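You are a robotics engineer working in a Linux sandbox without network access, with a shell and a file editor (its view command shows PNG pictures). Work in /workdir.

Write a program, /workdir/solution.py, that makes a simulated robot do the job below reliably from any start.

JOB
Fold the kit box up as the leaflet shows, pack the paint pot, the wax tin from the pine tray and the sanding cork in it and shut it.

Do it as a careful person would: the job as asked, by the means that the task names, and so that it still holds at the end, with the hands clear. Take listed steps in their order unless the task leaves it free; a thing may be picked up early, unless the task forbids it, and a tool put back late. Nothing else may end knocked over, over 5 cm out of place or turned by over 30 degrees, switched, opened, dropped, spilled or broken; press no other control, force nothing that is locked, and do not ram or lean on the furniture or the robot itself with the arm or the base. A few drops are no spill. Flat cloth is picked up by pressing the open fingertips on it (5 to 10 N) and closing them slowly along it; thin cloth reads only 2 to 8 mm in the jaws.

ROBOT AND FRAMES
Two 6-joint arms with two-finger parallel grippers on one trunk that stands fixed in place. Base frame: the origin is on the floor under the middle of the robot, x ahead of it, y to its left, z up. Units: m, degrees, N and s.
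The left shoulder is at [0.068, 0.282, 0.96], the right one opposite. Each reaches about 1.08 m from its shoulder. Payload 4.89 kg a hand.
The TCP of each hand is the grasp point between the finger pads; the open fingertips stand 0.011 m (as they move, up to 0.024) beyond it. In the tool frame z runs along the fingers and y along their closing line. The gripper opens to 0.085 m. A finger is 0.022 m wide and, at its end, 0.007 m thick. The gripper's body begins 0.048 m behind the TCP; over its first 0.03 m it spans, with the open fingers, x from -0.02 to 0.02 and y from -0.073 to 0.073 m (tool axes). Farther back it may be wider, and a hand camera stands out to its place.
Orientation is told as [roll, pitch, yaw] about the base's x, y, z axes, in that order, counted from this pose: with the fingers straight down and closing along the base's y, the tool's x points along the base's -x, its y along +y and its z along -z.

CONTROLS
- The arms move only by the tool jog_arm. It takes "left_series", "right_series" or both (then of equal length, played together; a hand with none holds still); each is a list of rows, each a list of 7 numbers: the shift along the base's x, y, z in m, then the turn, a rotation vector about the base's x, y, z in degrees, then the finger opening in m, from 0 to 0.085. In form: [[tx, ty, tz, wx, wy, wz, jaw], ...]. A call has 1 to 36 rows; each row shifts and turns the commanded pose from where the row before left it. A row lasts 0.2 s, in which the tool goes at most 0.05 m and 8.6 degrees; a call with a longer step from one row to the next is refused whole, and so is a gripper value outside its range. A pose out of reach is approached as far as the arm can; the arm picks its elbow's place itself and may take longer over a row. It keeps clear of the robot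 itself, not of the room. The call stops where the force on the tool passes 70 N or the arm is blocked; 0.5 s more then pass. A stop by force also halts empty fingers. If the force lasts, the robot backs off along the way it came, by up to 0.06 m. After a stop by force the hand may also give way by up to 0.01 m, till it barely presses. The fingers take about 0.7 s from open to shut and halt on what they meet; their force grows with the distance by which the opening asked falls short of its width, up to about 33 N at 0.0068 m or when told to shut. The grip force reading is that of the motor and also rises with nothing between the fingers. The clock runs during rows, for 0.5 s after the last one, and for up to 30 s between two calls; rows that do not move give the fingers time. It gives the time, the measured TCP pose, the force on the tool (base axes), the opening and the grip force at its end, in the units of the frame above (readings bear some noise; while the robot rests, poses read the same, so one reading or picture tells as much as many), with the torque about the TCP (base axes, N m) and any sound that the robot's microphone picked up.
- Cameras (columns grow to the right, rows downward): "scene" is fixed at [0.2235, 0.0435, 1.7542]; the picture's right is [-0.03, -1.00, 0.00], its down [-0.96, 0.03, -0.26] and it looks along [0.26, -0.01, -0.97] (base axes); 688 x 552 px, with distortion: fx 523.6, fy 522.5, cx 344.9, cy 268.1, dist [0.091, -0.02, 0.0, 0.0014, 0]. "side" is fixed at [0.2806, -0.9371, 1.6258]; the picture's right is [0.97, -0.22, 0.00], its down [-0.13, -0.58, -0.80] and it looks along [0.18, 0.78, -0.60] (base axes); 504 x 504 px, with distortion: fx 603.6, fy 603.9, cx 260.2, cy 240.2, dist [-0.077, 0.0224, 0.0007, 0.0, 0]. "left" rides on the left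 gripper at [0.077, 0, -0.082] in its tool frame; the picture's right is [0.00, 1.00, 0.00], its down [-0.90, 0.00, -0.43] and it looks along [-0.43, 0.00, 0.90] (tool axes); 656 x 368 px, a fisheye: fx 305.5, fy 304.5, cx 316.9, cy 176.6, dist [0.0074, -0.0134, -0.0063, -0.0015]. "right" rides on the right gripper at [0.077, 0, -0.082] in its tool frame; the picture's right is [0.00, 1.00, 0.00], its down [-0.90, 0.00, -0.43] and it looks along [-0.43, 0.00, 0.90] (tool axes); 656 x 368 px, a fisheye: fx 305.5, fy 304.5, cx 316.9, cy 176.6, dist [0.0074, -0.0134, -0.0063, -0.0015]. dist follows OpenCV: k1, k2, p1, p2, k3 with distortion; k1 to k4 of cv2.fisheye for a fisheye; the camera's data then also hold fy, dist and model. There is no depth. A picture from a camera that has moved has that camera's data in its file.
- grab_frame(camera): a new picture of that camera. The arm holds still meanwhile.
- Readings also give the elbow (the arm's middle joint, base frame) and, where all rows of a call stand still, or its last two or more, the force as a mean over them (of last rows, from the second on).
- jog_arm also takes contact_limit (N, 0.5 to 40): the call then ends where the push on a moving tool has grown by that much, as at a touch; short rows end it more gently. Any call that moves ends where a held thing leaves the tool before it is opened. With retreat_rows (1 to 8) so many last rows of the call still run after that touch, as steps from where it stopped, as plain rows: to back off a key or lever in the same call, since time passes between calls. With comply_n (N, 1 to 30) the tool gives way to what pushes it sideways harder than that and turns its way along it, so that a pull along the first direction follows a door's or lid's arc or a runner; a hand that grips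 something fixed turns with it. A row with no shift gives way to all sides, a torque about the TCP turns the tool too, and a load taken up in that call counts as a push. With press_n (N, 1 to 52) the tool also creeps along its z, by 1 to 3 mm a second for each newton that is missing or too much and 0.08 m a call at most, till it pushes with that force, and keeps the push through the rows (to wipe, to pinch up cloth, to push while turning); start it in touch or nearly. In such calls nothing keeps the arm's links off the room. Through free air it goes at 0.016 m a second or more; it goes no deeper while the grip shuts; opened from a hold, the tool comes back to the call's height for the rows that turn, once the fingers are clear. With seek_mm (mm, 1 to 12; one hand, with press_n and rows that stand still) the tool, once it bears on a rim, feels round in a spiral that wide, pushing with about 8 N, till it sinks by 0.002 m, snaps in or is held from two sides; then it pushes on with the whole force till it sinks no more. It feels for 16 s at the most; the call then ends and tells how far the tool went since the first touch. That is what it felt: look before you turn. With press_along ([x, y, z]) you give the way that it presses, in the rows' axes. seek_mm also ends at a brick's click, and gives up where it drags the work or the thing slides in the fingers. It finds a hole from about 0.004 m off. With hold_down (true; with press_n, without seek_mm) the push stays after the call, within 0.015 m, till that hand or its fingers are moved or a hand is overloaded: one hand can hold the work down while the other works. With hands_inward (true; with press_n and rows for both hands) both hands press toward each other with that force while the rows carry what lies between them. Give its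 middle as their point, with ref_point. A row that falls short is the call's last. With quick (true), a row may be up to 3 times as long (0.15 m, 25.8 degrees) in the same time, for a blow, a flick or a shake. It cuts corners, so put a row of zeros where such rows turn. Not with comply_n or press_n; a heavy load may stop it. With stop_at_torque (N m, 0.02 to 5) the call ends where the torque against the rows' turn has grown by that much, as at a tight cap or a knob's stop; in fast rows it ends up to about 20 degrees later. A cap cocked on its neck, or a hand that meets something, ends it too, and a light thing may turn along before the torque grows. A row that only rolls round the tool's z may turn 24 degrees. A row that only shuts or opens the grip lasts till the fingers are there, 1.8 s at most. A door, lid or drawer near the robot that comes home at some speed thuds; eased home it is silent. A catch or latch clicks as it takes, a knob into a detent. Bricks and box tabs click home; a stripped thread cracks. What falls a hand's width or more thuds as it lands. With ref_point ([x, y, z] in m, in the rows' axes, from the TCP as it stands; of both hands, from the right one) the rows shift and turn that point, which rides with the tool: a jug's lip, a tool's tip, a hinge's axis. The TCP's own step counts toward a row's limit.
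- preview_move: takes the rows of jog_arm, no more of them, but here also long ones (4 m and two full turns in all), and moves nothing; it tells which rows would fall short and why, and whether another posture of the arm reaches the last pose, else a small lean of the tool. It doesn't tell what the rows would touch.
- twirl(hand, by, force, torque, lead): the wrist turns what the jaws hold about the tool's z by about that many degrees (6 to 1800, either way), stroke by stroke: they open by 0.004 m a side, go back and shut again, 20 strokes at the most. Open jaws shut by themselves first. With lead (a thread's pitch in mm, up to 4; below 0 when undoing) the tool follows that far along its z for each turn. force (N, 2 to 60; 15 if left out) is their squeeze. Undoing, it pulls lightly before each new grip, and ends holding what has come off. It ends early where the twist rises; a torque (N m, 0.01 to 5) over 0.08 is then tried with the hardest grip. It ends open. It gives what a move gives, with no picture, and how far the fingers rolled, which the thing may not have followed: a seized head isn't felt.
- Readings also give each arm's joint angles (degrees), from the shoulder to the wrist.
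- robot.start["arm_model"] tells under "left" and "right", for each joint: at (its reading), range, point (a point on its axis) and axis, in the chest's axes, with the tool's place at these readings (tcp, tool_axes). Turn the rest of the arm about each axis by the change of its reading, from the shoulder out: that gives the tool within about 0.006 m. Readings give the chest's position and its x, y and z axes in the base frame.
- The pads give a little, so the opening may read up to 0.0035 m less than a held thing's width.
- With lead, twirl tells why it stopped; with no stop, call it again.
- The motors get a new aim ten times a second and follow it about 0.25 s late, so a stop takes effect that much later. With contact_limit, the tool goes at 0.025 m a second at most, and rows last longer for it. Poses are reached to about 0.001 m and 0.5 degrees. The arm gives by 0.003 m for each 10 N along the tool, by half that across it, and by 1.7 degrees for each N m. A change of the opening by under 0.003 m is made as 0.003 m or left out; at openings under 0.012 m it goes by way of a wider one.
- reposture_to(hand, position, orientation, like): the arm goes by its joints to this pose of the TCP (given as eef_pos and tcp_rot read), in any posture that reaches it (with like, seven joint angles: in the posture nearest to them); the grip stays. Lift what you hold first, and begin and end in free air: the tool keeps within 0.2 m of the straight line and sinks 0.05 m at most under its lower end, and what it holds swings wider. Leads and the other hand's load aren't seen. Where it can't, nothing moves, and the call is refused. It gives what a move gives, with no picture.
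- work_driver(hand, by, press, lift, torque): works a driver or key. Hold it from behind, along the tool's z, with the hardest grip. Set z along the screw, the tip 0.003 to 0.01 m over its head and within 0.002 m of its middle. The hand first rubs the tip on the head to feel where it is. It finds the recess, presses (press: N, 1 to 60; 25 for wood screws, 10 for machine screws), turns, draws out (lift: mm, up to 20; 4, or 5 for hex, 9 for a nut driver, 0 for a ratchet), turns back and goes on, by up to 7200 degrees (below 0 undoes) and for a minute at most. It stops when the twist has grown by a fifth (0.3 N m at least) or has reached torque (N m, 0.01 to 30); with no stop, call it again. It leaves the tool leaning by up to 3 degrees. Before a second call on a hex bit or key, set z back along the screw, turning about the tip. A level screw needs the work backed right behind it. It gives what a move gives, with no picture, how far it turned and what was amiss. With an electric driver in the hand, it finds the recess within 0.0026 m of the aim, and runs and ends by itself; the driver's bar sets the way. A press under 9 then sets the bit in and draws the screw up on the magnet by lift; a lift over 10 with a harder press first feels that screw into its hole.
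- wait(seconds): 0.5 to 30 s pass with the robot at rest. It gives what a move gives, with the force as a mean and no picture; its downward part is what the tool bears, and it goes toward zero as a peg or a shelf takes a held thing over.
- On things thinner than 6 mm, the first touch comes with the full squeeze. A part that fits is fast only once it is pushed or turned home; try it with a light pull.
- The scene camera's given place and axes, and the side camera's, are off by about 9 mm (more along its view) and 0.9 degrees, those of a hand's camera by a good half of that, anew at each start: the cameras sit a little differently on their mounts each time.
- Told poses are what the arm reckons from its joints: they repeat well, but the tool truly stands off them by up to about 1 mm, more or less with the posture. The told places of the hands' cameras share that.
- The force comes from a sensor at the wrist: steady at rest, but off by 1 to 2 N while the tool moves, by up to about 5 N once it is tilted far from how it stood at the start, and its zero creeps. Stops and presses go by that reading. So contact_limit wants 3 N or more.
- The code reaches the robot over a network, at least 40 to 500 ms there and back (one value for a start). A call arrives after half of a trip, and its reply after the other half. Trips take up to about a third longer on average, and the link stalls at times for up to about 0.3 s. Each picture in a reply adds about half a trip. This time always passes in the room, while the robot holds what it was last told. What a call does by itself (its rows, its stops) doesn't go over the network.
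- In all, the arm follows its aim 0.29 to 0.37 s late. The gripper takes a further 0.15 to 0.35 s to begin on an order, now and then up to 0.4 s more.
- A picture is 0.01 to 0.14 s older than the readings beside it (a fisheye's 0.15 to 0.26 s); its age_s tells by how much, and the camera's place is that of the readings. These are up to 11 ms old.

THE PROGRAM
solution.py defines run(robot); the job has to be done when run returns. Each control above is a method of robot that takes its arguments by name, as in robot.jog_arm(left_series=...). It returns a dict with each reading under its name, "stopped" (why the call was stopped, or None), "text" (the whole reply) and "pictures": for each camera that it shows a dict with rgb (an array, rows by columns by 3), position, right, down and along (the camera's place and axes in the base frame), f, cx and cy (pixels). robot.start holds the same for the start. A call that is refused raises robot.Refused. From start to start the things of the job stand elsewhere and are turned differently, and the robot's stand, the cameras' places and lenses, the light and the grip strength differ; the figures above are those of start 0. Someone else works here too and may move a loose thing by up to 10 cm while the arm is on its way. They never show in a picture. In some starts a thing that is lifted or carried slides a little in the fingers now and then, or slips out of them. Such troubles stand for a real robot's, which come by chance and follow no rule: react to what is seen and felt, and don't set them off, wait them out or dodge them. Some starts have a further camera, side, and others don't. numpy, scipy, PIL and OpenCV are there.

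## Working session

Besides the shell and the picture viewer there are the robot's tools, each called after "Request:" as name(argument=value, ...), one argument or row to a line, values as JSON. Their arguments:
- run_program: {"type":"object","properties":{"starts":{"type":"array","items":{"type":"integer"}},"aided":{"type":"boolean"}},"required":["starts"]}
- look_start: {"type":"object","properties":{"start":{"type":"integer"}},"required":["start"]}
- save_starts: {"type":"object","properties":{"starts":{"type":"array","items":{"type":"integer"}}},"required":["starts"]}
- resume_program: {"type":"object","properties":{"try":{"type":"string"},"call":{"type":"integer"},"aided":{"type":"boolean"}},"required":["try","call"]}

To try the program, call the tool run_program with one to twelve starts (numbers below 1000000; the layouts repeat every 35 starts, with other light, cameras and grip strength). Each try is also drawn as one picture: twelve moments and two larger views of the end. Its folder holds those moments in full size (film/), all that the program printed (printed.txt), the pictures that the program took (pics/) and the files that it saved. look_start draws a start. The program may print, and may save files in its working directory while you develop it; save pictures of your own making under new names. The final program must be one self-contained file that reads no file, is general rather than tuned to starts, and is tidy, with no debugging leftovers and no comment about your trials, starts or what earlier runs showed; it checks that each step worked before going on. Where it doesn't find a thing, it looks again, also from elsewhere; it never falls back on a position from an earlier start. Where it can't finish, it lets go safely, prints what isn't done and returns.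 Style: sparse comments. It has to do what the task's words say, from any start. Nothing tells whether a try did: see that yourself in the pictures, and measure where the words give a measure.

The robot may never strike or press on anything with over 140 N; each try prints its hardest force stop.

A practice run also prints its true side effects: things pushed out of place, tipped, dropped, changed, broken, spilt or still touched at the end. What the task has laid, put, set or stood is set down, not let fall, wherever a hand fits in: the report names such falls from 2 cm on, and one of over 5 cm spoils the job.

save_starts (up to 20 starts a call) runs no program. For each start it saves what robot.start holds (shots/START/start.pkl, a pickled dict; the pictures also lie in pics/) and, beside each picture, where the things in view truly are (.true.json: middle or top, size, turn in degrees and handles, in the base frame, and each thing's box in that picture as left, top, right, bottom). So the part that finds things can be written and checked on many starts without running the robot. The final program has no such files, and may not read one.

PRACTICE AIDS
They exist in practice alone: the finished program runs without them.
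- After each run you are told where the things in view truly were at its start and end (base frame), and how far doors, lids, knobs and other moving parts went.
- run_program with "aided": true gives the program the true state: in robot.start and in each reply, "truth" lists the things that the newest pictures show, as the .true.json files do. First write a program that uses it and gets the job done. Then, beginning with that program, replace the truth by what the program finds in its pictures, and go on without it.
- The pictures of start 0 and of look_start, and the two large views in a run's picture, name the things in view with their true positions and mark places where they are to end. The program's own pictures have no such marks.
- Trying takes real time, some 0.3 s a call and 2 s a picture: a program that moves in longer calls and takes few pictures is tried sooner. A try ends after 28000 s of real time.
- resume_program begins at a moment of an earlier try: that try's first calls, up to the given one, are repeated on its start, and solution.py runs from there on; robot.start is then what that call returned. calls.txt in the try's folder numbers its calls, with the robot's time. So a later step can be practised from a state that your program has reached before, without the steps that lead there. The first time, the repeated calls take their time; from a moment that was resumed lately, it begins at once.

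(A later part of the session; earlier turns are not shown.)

View /workdir/runs/048_start9/film.png

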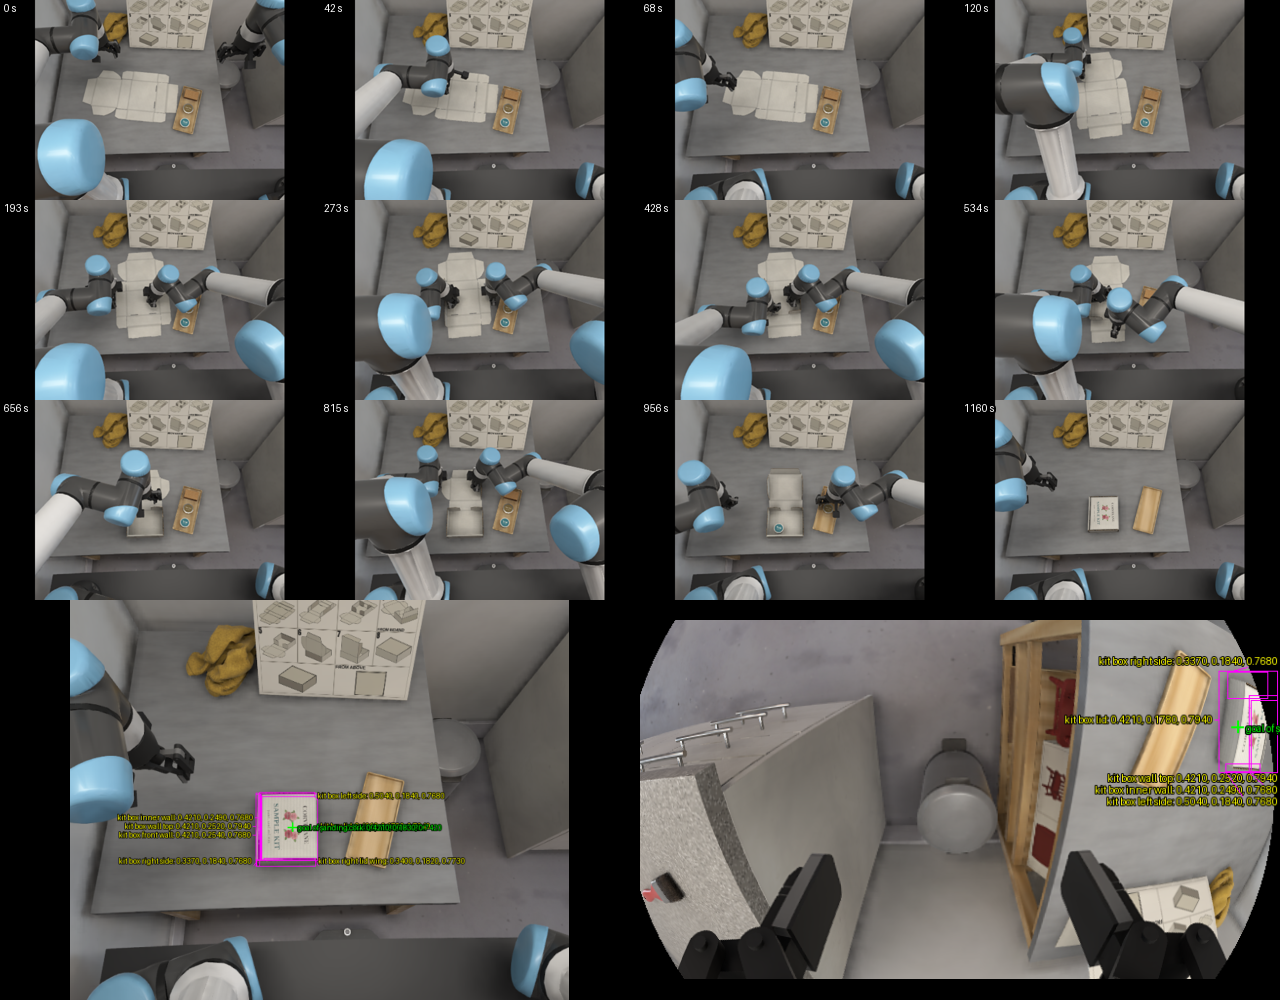

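```bash
cd /workdir && ls && wc -l p1.py p2.py p3.py p4.py
```

```text
a.png
an.py
b.png
base.py
dev.py
e.py
ed.py
final_048.py
full.sh
good_036.py
good_047.py
good_048.py
lib.py
m0.png
m1.png
m2.png
mk.sh
mont.py
o.png
p1.py
p2.py
p3.py
p4.py
pics
runs
s.py
shots
solution.py
st.py
start0
t1.py
t2.py
t3.py
t4.py
t5.py
t6.py
t7.py
tru.py
x.py
  546 p1.py
  144 p2.py
  421 p3.py
  334 p4.py
 1445 total
```

```bash
cd /workdir && cat p1.py
```

```text
"""Folds the kit box, packs it and shuts it.

Lengths are in mm and angles in degrees. The box frame lies on the table under the middle of the
box's floor: u points to the lid, v to the left, z up.
"""
import re
from contextlib import suppress

import cv2
import numpy as np
from scipy.optimize import least_squares
from scipy.spatial.transform import Rotation

X, Y, Z = np.eye(3)
DOWN = np.diag([-1.0, 1.0, -1.0])
CARD = 1.6
TABLE = 740.0
NEAREST_X, FARTHEST_Y = 165, 585


class Trouble(Exception):
    pass


def V(*values):
    return np.array(values, float)


def sin(angle):
    return np.sin(np.radians(angle))


def cos(angle):
    return np.cos(np.radians(angle))


def wrap(angle, period=360):
    return (angle + period / 2) % period - period / 2


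def heading(vector):
    return np.degrees(np.arctan2(vector[1], vector[0]))


def unit(vectors):
    return vectors / np.maximum(np.linalg.norm(vectors, axis=-1, keepdims=True), 1e-9)


def span(first, last, step):
    return np.linspace(first, last, int(np.ceil(abs(last - first) / step)) + 1)


def turn(rotvec):
    return cv2.Rodrigues(np.radians(np.array(rotvec, float)))[0]


def flat_turn(angle):
    return turn(Z * angle)[:2, :2]


# ---------------------------------------------------------------- the box's cutting pattern

class Panel:
    """A convex piece of the blank. 'cut' lists its free edges, 'folds' the creases that show once bent."""

    def __init__(self, parent, hinge, out, outline, cut, folds=()):
        self.parent, self.hinge = parent, V(*hinge, CARD / 2)
        self.axis = np.cross(V(*out, 0), Z)
        self.outline = np.array(outline, float)
        along = unit(np.roll(self.outline, -1, 0) - self.outline)
        normals = np.c_[along[:, 1], -along[:, 0]]
        self.normals = normals * np.sign((self.outline[0] - self.outline.mean(0)) @ normals[0])
        self.offsets = (self.normals * self.outline).sum(1)
        points, outward, self.creases = [], [], []
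        for i, crease in [(i, None) for i in cut] + list(folds):
            a, b = self.outline[i], self.outline[(i + 1) % len(outline)]
            count = max(1, int(np.linalg.norm(b - a) / 4))
            for share in (np.arange(count) + 0.5) / count:
                points.append([*(a + (b - a) * share + self.normals[i] * (CARD / 2 if crease else 0)), CARD / 2])
                outward.append([*self.normals[i], 0])
                self.creases.append(crease)
        self.points, self.outward = np.reshape(points, (-1, 3)), np.reshape(outward, (-1, 3))


def cutting_pattern():
    def strip(parent, u0, u1, v0, v1, cut=(1, 3), folds=()):
        return Panel(parent, (u0, 0), (np.sign(u1), 0), [(u0, -v0), (u0, v0), (u1, v1), (u1, -v1)], cut, folds)

    panels = {
        'floor': strip(None, -69.5, 69.5, 83.5, 83.5, ()),
        'front wall': strip('floor', -69.5, -122.5, 83.5, 83.5),
        'wall top': strip('front wall', -122.5, -127.3, 81, 81, (), [(0, 'wall top'), (2, 'inner wall')]),
        'inner wall': strip('wall top', -127.3, -180.3, 81, 78.5, (1, 2, 3)),
        'back wall': strip('floor', 69.5, 122.6, 83.5, 83.5),
        'lid': strip('back wall', 122.6, 254.7, 80, 80, (), enumerate(['lid', ('wing', 1), 'flap', ('wing', -1)])),
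        'flap': strip('lid', 254.7, 300, 75, 64, (1, 2, 3)),
    }
    wing = [(249, 80), (126.5, 80), (129.5, 91), (138, 103), (155, 115), (179, 126), (232, 126)]
    ear = [(67.3, 85.5), (67.3, 135.5), (106, 135.5), (126.5, 125), (126.5, 85.5)]
    for s in (1, -1):
        panels['side', s] = Panel('floor', (0, s * 83.5), (0, s),
                                  [(-67.3, s * 83.5), (67.3, s * 83.5), (67.3, s * 136.5), (-67.3, s * 136.5)], (2,))
        panels['wing', s] = Panel('lid', (0, s * 80), (0, s), [(u, s * v) for u, v in wing], range(1, 7))
        for e in (1, -1):
            panels['ear', s, e] = Panel(('side', s), (e * 67.3, 0), (e, 0), [(e * u, s * v) for u, v in ear], (1, 2, 3))
    return panels


PANELS = cutting_pattern()


def family(name):
    return [name] + [n for child, panel in PANELS.items() if panel.parent == name for n in family(child)]


WALLS = family('front wall') + family(('side', 1)) + family(('side', -1))
ROLLED_IN = [('ear', 1, -1), ('ear', -1, -1), 'inner wall']
UPRIGHT = 89.5


class Box:
    """Where the box stands and how far each crease is bent."""

    def __init__(self, origin, yaw, bends=()):
        self.origin, self.yaw = np.array(origin, float), float(yaw)
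        self.bends = {**dict.fromkeys(PANELS, 0.0), **dict(bends)}

    @property
    def axes(self):
        return turn(Z * self.yaw)

    @property
    def locked(self):
        return all(self.bends[name] == UPRIGHT for name in WALLS)

    def but(self, bends=(), shift=(0, 0, 0), yaw=0):
        return Box(self.origin + shift, self.yaw + yaw, {**self.bends, **dict(bends)})

    def local(self, point):
        return (point - self.origin) @ self.axes

    def placed(self):
        poses = {None: (self.axes, self.origin)}
        for name, panel in PANELS.items():
            R, t = poses[panel.parent]
            bend = turn(panel.axis * self.bends[name])
            poses[name] = R @ bend, t + R @ (panel.hinge - bend @ panel.hinge)
        return poses

    def rim(self, names=PANELS):
        """Points along the cut edges, their outward directions and their panels' normals."""
        poses = self.placed()
        parts = [(PANELS[n].points @ poses[n][0].T + poses[n][1], PANELS[n].outward @ poses[n][0].T,
                  np.tile(poses[n][0][:, 2], (len(PANELS[n].points), 1))) for n in names]
        return [np.vstack(column) for column in zip(*parts)]

    def kinds(self, names=PANELS):
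        """For the points of rim(): which lie on cut edges, and which show at all."""
        creases = [(name, crease) for name in names for crease in PANELS[name].creases]
        shows = [self.bends[crease] > 60 if crease else not (self.locked and name in ROLLED_IN) for name, crease in creases]
        return np.array([not crease for _, crease in creases]), np.array(shows)

    def hides(self, points, eye):
        hidden = np.zeros(len(points), bool)
        poses = self.placed()
        for name, panel in PANELS.items():
            R, t = poses[name]
            a, b = (points - t) @ R - Z * CARD / 2, (eye - t) @ R - Z * CARD / 2
            crosses = (a[:, 2] * b[2] < 0) & (np.abs(a[:, 2]) > 1.2)
            hit = a[:, :2] + (b - a)[:, :2] * (a[:, 2] / np.where(crosses, a[:, 2] - b[2], 1))[:, None]
            hidden |= crosses & (hit @ panel.normals.T < panel.offsets + 1.5).all(1)
        return hidden


# ---------------------------------------------------------------- pictures

def sample(image, pixels, fill=0):
    flat = np.ascontiguousarray(pixels, np.float32).reshape(-1, 2)
    grid = np.zeros((len(flat) // 1024 + 1, 1024, 2), np.float32)
    grid.reshape(-1, 2)[:len(flat)] = flat
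    values = cv2.remap(image, grid, None, cv2.INTER_LINEAR, borderValue=fill)
    return values.reshape(-1, *image.shape[2:])[:len(flat)].reshape(pixels.shape[:-1] + image.shape[2:])


def disc(radius):
    return cv2.getStructuringElement(cv2.MORPH_ELLIPSE, (2 * radius + 1,) * 2)


class View:
    """One picture; 'mount' corrects the camera's told place (shift and turn in its own axes)."""

    def __init__(self, camera, picture, mount=np.zeros(6)):
        self.camera, self.lens, self.mount = camera, picture, mount
        self.rgb = np.ascontiguousarray(picture['rgb'], np.uint8)
        self.told = 1000 * V(*picture['position']), np.array([picture[k] for k in ('right', 'down', 'along')], float).T
        self.fisheye = picture.get('model') == 'fisheye'
        smooth = cv2.GaussianBlur(self.rgb.astype(np.float32), (0, 0), 0.6)
        self.grey = np.log(smooth.mean(2) + 20)
        self.blue = np.log(smooth[..., 2] + 20)
        bright = smooth.max(2)
        dark = (bright < 0.36 * np.median(bright[bright > 12])).astype(np.uint8)
        blocked = cv2.dilate(cv2.morphologyEx(dark, cv2.MORPH_OPEN, disc(4)), disc(6 if self.fisheye else 2))
        blocked[:4] = blocked[-4:] = blocked[:, :4] = blocked[:, -4:] = 1
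        self.clear = 1 - blocked.astype(np.float32)

    def pose(self):
        eye, axes = self.told
        return eye + axes @ self.mount[:3], axes @ turn(self.mount[3:])

    def project(self, points):
        eye, axes = self.pose()
        x, y, z = np.moveaxis((points - eye) @ axes, -1, 0)
        lens = self.lens
        k = list(lens.get('dist', ())) + [0] * 5
        if self.fisheye:
            r = np.maximum(np.hypot(x, y), 1e-9)
            t = np.minimum(np.arctan2(r, z), 1.45)
            scale = t * (1 + t**2 * (k[0] + t**2 * (k[1] + t**2 * (k[2] + t**2 * k[3])))) / r
            a, b = x * scale, y * scale
        else:
            x, y = x / np.maximum(z, 1), y / np.maximum(z, 1)
            r2 = np.minimum(x * x + y * y, 1.2)
            scale = 1 + r2 * (k[0] + r2 * (k[1] + r2 * k[4]))
            a = x * scale + 2 * k[2] * x * y + k[3] * (r2 + 2 * x * x)
            b = y * scale + k[2] * (r2 + 2 * y * y) + 2 * k[3] * x * y
        return np.stack([lens['cx'] + lens['f'] * a, lens['cy'] + lens.get('fy', lens['f']) * b], -1)

    def cover(self, corners):
        """Marks the convex body with these corners as blocking the view."""
        cv2.fillConvexPoly(self.clear, cv2.convexHull(self.project(corners).round().astype(np.int32)), 0)

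    def from_above(self, xs, ys, z):
        """The picture laid on a level plane: colours and visibility, indexed [x, y]."""
        pixels = self.project(np.stack(np.broadcast_arrays(xs[:, None], ys[None, :], z), -1))
        return sample(self.rgb, pixels).astype(np.float32), sample(self.clear, pixels) > 0.5


class Edges:
    """The box's cut edges as one view should show them.

    Card that lies flat is a bright step against the table; the cut face of a raised panel is a
    dark line, and a bare outline where it faces away.
    """

    def __init__(self, view, box, names=PANELS):
        self.view, self.names = view, names
        points, outward, normals = box.rim(names)
        eye = view.pose()[0]
        sight = unit(eye - points)
        cut, shows = box.kinds(names)
        self.flat = cut & (normals[:, 2] > 0.995) & (points[:, 2] < box.origin[2] + 4)
        self.scale = np.linalg.norm(eye - points, axis=1) / view.lens['f']
        self.face = cut & ~self.flat & ((sight * outward).sum(1) > 0.3)
        shows &= cut | ((sight * normals).sum(1) < 0)
        side = np.sign((sight * normals).sum(1)) * ~self.face
        self.lift = side[:, None] * CARD / 2
        self.pixels = self.project(box)
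        along = view.project(points + np.cross(normals, outward)) - view.project(points)
        across = unit(np.c_[along[:, 1], -along[:, 0]])
        spread = ((view.project(points + outward) - view.project(points)) * across).sum(1)
        self.across = across * np.where(spread < 0, -1, 1)[:, None]
        thick = ((view.project(points + normals * CARD) - view.project(points)) * across).sum(1)
        self.half = np.where(self.face, np.abs(thick) / 2 + 1.6, 1.4)
        self.seen = (shows & (sample(view.clear, self.pixels) > 0.9) & ~box.hides(points, eye)
                     & (np.linalg.norm(along, axis=1) * self.scale > 0.3) & (points[:, 2] > box.origin[2] - 3))

    def project(self, box):
        points, _, normals = box.rim(self.names)
        return self.view.project(points + normals * self.lift)

    def strength(self, offsets):
        """How well the picture shows each edge point, at these pixel offsets across the edge."""
        at = self.pixels[:, None] + self.across[:, None] * offsets[None, :, None]
        gap = (self.across * self.half[:, None])[:, None]
        step = sample(self.view.grey, at - gap) - sample(self.view.grey, at + gap)
        line = np.minimum(sample(self.view.blue, at - gap), sample(self.view.blue, at + gap)) - sample(self.view.blue, at)
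        value = np.where(self.flat[:, None], step, np.where(self.face[:, None], np.maximum(line, 0.35 * np.abs(step)), 0.6 * np.abs(step)))
        return value * (sample(self.view.clear, at) > 0.9) * self.seen[:, None]

    def votes(self, slack=1.0):
        """Per visible point: 1 where the edge is there, down to 0 where it is not."""
        return np.clip(self.strength(V(-slack, 0, slack)).max(1) / 0.14 - 0.2, 0, 1)[self.seen]

    def match(self, reach):
        """The pixel of the best edge within reach (mm) of each point, and how far to trust it."""
        limit = np.clip(reach / self.scale, 1.5, 30)
        offsets = np.arange(-np.ceil(limit.max()) - 1, np.ceil(limit.max()) + 1.1, 0.5)
        value = self.strength(offsets)
        inner = value[:, 1:-1]
        peaks = (inner >= value[:, :-2]) & (inner > value[:, 2:]) & (np.abs(offsets[1:-1]) <= limit[:, None])
        nearness = np.exp(-0.5 * (offsets[1:-1] / limit[:, None])**2)
        merit = np.where(peaks, np.minimum(inner, 0.2 + 0.2 * inner) * nearness, 0)
        best, rows = merit.argmax(1), np.arange(len(value))
        a, b, c = (value[rows, best + k] for k in range(3))
        offset = offsets[best + 1] + 0.25 * (a - c) / np.minimum(a - 2 * b + c, -1e-6)
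        trust = np.clip(merit.max(1) / 0.12 - 0.3, 0, 1) * np.where(self.flat | self.face, 1, 0.5)
        return self.pixels + self.across * offset[:, None], trust


def agreement(views, box, names=PANELS, slack=1.0):
    """The share of the visible edges that the pictures confirm, and how many points were visible."""
    votes = np.concatenate([Edges(view, box, names).votes(slack) for view in views])
    return votes.sum() / max(len(votes), 1), len(votes)


def fit(views, box, reaches, bends=(), cameras=(), names=PANELS, still=False):
    """Adjusts the box's place, the named bends and the named cameras' mounts to the edges seen."""
    first = {camera: next(view.mount for view in views if view.camera == camera) for camera in cameras}
    give = np.r_[[0.01 if still else 15] * 2, 0.01 if still else 4, [15] * len(bends), [5, 5, 5, 0.6, 0.6, 0.6] * len(cameras)]

    def applied(x):
        for view in views:
            if view.camera in first:
                i = 3 + len(bends) + 6 * cameras.index(view.camera)
                view.mount = first[view.camera] + x[i:i + 6]
        return box.but({name: box.bends[name] + d for name, d in zip(bends, x[3:])}, V(x[0], x[1], 0), x[2])

    x = np.zeros(len(give))
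    for reach in reaches:
        edges = [Edges(view, applied(x), names) for view in views]
        found = [e.match(reach) for e in edges]
        soft = max(0.5, reach / 4)

        def misfit(x):
            now = applied(x)
            gaps = [((e.project(now) - goal) * e.across).sum(1) * e.scale * trust for e, (goal, trust) in zip(edges, found)]
            return np.concatenate(gaps + [x / give])

        x = least_squares(misfit, x, loss='cauchy', f_scale=soft, x_scale=give, max_nfev=12).x
    return applied(x)


COUPLED = {'inner wall': ('wall top', (35, 112, 180), (0, 39, 90)), 'lid': ('back wall', (0, 80, 100, 180), (0, 80, 84, 89.5))}


def scan_bend(view, box, name, angles, names):
    """The box with that angle of a crease which the named panels' edges support best.

    The angle of a coupled crease includes the share that the crease before it takes.
    """
    before, totals, shares = COUPLED.get(name, ('floor', (0, 180), (0, 0)))
    expected = box.bends[name] + box.bends[before]

    def bent(angle):
        share = np.interp(angle, totals, shares)
        return box.but({before: share, name: angle - share})

    def merit(angle):
        share, count = agreement([view], bent(angle), names)
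        return share * count / (count + 12) - min(abs(angle - expected), 30) / 250

    return bent(max(angles, key=merit))


def measure(view, box, scans):
    """The box's place and bends, measured anew; 'scans' gives the angles to try for creases just worked."""
    def bent(names):
        return [name for name in names if abs(box.bends[name]) > 10 and not (box.locked and name in WALLS)
                and agreement([view], box, [name])[1] > 12]

    def moving(name):
        return family(COUPLED[name][0] if name in COUPLED else name)

    unsure = [child for name in scans for child in moving(name)]
    sure = [name for name in PANELS if name not in unsure]
    box = fit([view], box, (10, 4), bent(sure), names=sure)
    for name, angles in scans.items():
        later = [child for other in scans if other in family(name)[1:] for child in moving(other)]
        box = scan_bend(view, box, name, angles, [child for child in moving(name) if child not in later])
    box = fit([view], box, (3, 2), [*scans, *bent(name for name in PANELS if name not in scans)])
    share, count = agreement([view], box)
    if share < 0.4 or count < 15:
        raise Trouble('the box is not where it was')
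    return box


def search(view, box, xs, ys, yaws, slack):
    """Tries the box at every given place; returns the best few, by how many edges run the right way there."""
    dx, dy = (cv2.Sobel(view.grey, cv2.CV_32F, *order, scale=1 / 8) for order in ((1, 0), (0, 1)))
    size, way = np.hypot(dx, dy), np.degrees(np.arctan2(dy, dx))
    points, outward, normals = box.but(shift=-box.origin * (1, 1, 0), yaw=-box.yaw).rim()
    keep = np.flatnonzero(box.kinds()[1] & ~box.hides(box.rim()[0], view.pose()[0]))[::4]
    points, along = points[keep], np.cross(normals, outward)[keep]
    radius = int(np.ceil(slack * view.lens['f'] / np.linalg.norm(view.pose()[0] - box.origin)))
    maps = np.array([cv2.GaussianBlur(cv2.dilate(np.clip(size / 0.03 - 0.5, 0, 1) * view.clear * (np.abs(wrap(way - 15 * i, 180)) < 14),
                                                 disc(radius)), (0, 0), radius / 2) for i in range(12)])
    maps = np.where(view.clear > 0, maps, 0.3)
    places = np.stack(np.broadcast_arrays(xs[:, None], ys[None, :], 0.0), -1).reshape(-1, 1, 3)
    best = []
    for yaw in yaws:
        R = turn(Z * yaw)
        middle = box.origin * (1, 1, 0) + points @ R.T
        run = view.project(middle + along @ R.T) - view.project(middle)
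        bins = np.round((heading(run.T) + 90) / 15).astype(int) % 12
        at = np.clip(view.project(places + points @ R.T).round().astype(int), 0, V(*view.grey.shape[::-1]).astype(int) - 1)
        scores = maps[bins, at[..., 1], at[..., 0]].mean(1)
        best.append((scores.max(), yaw, places[scores.argmax(), 0]))
    best.sort(key=lambda entry: -entry[0])
    return [Box(place + Z * box.origin[2], yaw, box.bends) for _, yaw, place in best[:6]]


def find_box(view, box, xs, ys, yaws, slack):
    fits = [fit([view], trial, (1.4 * slack, 0.7 * slack, 0.4 * slack)) for trial in search(view, box, xs, ys, yaws, slack)[:4]]
    return max(fits, key=lambda trial: agreement([view], trial, slack=1.5)[0])


# ---------------------------------------------------------------- the table and the tray

def chroma(rgb):
    logs = np.log(rgb + 10)
    return np.stack([logs[..., 0] - logs[..., 2], logs[..., 1] - (logs[..., 0] + logs[..., 2]) / 2], -1)


def find_front_edge(view, table):
    """The x of the table's front edge: the last long line across the picture before the things."""
    xs, ys = span(140, 350, 1), span(-120, 540, 4)
    rgb, seen = view.from_above(xs, ys, table)
    logs = cv2.blur(np.log(rgb + 20), (5, 1))
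    step = np.abs(logs[4:] - logs[:-4]).max(2)
    usable = seen[4:] | seen[:-4]
    lines = (np.clip(step / 0.05 - 0.4, 0, 1) * usable).sum(1) / np.maximum(usable.sum(1), 40)
    strong = np.flatnonzero(lines > 0.62)
    if not len(strong):
        return None
    near = np.arange(max(strong[-1] - 6, 0), strong[-1] + 1)
    return xs[2 + near[np.median(step[near], axis=1).argmax()]]


def find_far_things(view, box, front):
    """For each y, the x from which the table is no longer bare."""
    xs, ys = span(front + 480, front + 640, 2), span(-200, 560, 5)
    rgb, seen = view.from_above(xs, ys, box.origin[2])
    logs = cv2.blur(np.log(rgb + 20), (3, 2))
    change = np.abs(logs[4:] - logs[:-4]).max(2) > 0.13
    places = box.local(np.stack(np.broadcast_arrays(xs[2:-2, None], ys[None, :], 0), -1))[..., :2]
    blank = np.min([outside(panel.outline, places) for panel in PANELS.values()], 0) < 14
    taken = (change | ~seen[2:-2]) & ~blank
    taken[-1] = True
    first = np.pad(xs[2 + taken.argmax(0)], 3, 'edge')
    return ys, np.median(np.lib.stride_tricks.sliding_window_view(first, 7), axis=1)


def find_tray(view, table):
    """The tray's four corners."""
    xs, ys = span(180, 720, 2), span(-340, 300, 2)
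    rgb, seen = view.from_above(xs, ys, table + 10)
    tint = chroma(rgb)[..., 0]
    wood = ((tint - np.median(tint[seen]) > 0.3) & seen).astype(np.uint8)
    wood = cv2.morphologyEx(cv2.morphologyEx(wood, cv2.MORPH_OPEN, disc(1)), cv2.MORPH_CLOSE, disc(4))
    outlines = cv2.findContours(wood, cv2.RETR_EXTERNAL, cv2.CHAIN_APPROX_SIMPLE)[0]
    rects = [cv2.minAreaRect(outline) for outline in outlines]
    rects = [rect for rect in rects if 80 < 2 * min(rect[1]) < 130 and 200 < 2 * max(rect[1]) < 280]
    if not rects:
        return None
    return V(xs[0], ys[0]) + 2 * cv2.boxPoints(max(rects, key=lambda rect: rect[1][0] * rect[1][1]))[:, ::-1]


def outside(polygon, points):
    """Roughly how far points lie outside a convex polygon (below zero within it)."""
    along = unit(np.roll(polygon, -1, 0) - polygon)
    normals = np.c_[along[:, 1], -along[:, 0]]
    normals *= np.sign((polygon[0] - polygon.mean(0)) @ normals[0])
    return (points @ normals.T - (normals * polygon).sum(1)).max(-1)


class Table:
    """The free part of the table, and ways for the box across it."""

    def __init__(self, front, far, tray):
        self.front, self.far, self.tray = front, far, tray

    def crowding(self, outline, places, yaw):
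        points = places[:, None] + outline @ flat_turn(yaw).T
        x, y = points[..., 0], points[..., 1]
        gaps = np.stack([outside(self.tray, points) - 12, np.interp(y, *self.far) - x - 8, x - NEAREST_X, FARTHEST_Y - y])
        return (np.minimum(gaps.min(2), 0)**2).sum(0)

    def spot(self, outline, wish, yaw, around=150, cramp=1):
        """The clear place nearest to the one wished for; shifts aside or toward the robot count 'cramp' times."""
        steps = span(-around, around, 5)
        shifts = np.stack(np.meshgrid(steps, steps), -1).reshape(-1, 2)
        effort = np.linalg.norm(np.where(shifts * (1, 0) > 0, shifts, cramp * shifts), axis=1)
        places = V(*wish) + shifts
        return places[(self.crowding(outline, places, yaw) + 0.3 * effort).argmin()]

    def way(self, outline, box, goal, yaw):
        """Places and turns that first draw the box clear and then bring it round to the goal."""
        middle = V((outline[:, 0].min() + outline[:, 0].max()) / 2, 0)
        place, end = box.origin[:2] + flat_turn(box.yaw) @ middle, goal + flat_turn(yaw) @ middle
        swing = wrap(yaw - box.yaw)
        yaws = box.yaw + np.linspace(0, swing, int(max(abs(swing) / 5, np.linalg.norm(end - place) / 40)) + 2)
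        way = []
        for i, angle in enumerate(yaws):
            place = self.spot(outline - middle, place + (end - place) * min(i, 1) / (len(yaws) - i), angle, 40 if i else 90)
            way.append((place - flat_turn(angle) @ middle, angle))
        return way + [(goal, yaws[-1])]


# ---------------------------------------------------------------- the things to pack

class Item:
    """A thing's top face: oblong, or round with a rim of the given width about its label.

    'tint' weighs red, green and blue so that the label, or the oblong, stands out from its border.
    """

    def __init__(self, name, length, width, height, rim, tint, spot):
        self.name, self.length, self.width, self.height, self.rim = name, length, width, height, rim
        self.tint, self.spot = V(*tint), V(*spot, 0)

    def depth(self, points):
        """How far points, given about the thing's middle, lie within its outline."""
        if self.rim:
            return self.width / 2 - np.linalg.norm(points, axis=-1)
        return (V(self.length, self.width) / 2 - np.abs(points)).min(-1)

    def find(self, view, middle, floor, around):
        """The best match within 'around' of the middle: its score, its place and its turn."""
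        steps = span(-around - 44, around + 44, 1)
        rgb, seen = view.from_above(middle[0] + steps, middle[1] + steps, floor + self.height)
        logs = np.log(cv2.GaussianBlur(rgb, (0, 0), 0.7) + 10)
        dx, dy = np.gradient(logs - 0.65 * logs.mean(2, keepdims=True), axis=(0, 1))
        xx, xy, yy = (dx * dx).sum(2), (dx * dy).sum(2), (dy * dy).sum(2)
        edges = np.array([xx - yy, 2 * xy]) / (xx + yy + 0.015**2) * seen
        tint = logs @ self.tint
        grid = np.moveaxis(np.mgrid[-44:45, -44:45], 0, -1)

        def mean(image, weights, signs=1):
            return cv2.filter2D(image, -1, weights * signs / weights.sum())[44:-44, 44:-44]

        def match(yaw):
            depth = self.depth(grid @ flat_turn(yaw))
            way = 2 * heading(np.gradient(depth))
            lines = np.exp(-depth**2) + np.exp(-(depth - self.rim)**2)
            border = np.abs(depth - self.rim / 2) < 1 if self.rim else np.abs(depth + 4) < 2
            contrast = np.clip(mean(tint, depth > self.rim + 1) - mean(tint, border), -1, 1)
            score = (mean(edges[0], lines, cos(way)) + mean(edges[1], lines, sin(way))) * (0.6 + 0.4 * contrast)
            return score.max(), middle - around + np.unravel_index(score.argmax(), score.shape), yaw

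        best = max(map(match, [0] if self.rim else np.arange(-90, 90, 5)), key=lambda found: found[0])
        return best if self.rim else max(map(match, best[2] + np.arange(-4, 5)), key=lambda found: found[0])


ITEMS = [Item('paint pot', 46, 46, 25, 3, (-8, 0, 8), (-29, 31)),
         Item('wax tin', 52, 52, 20, 3.5, (7, 0, -7), (32, 29)),
         Item('sanding cork', 70, 45, 20, 0, (16, -16, 0), (0, -32))]
```

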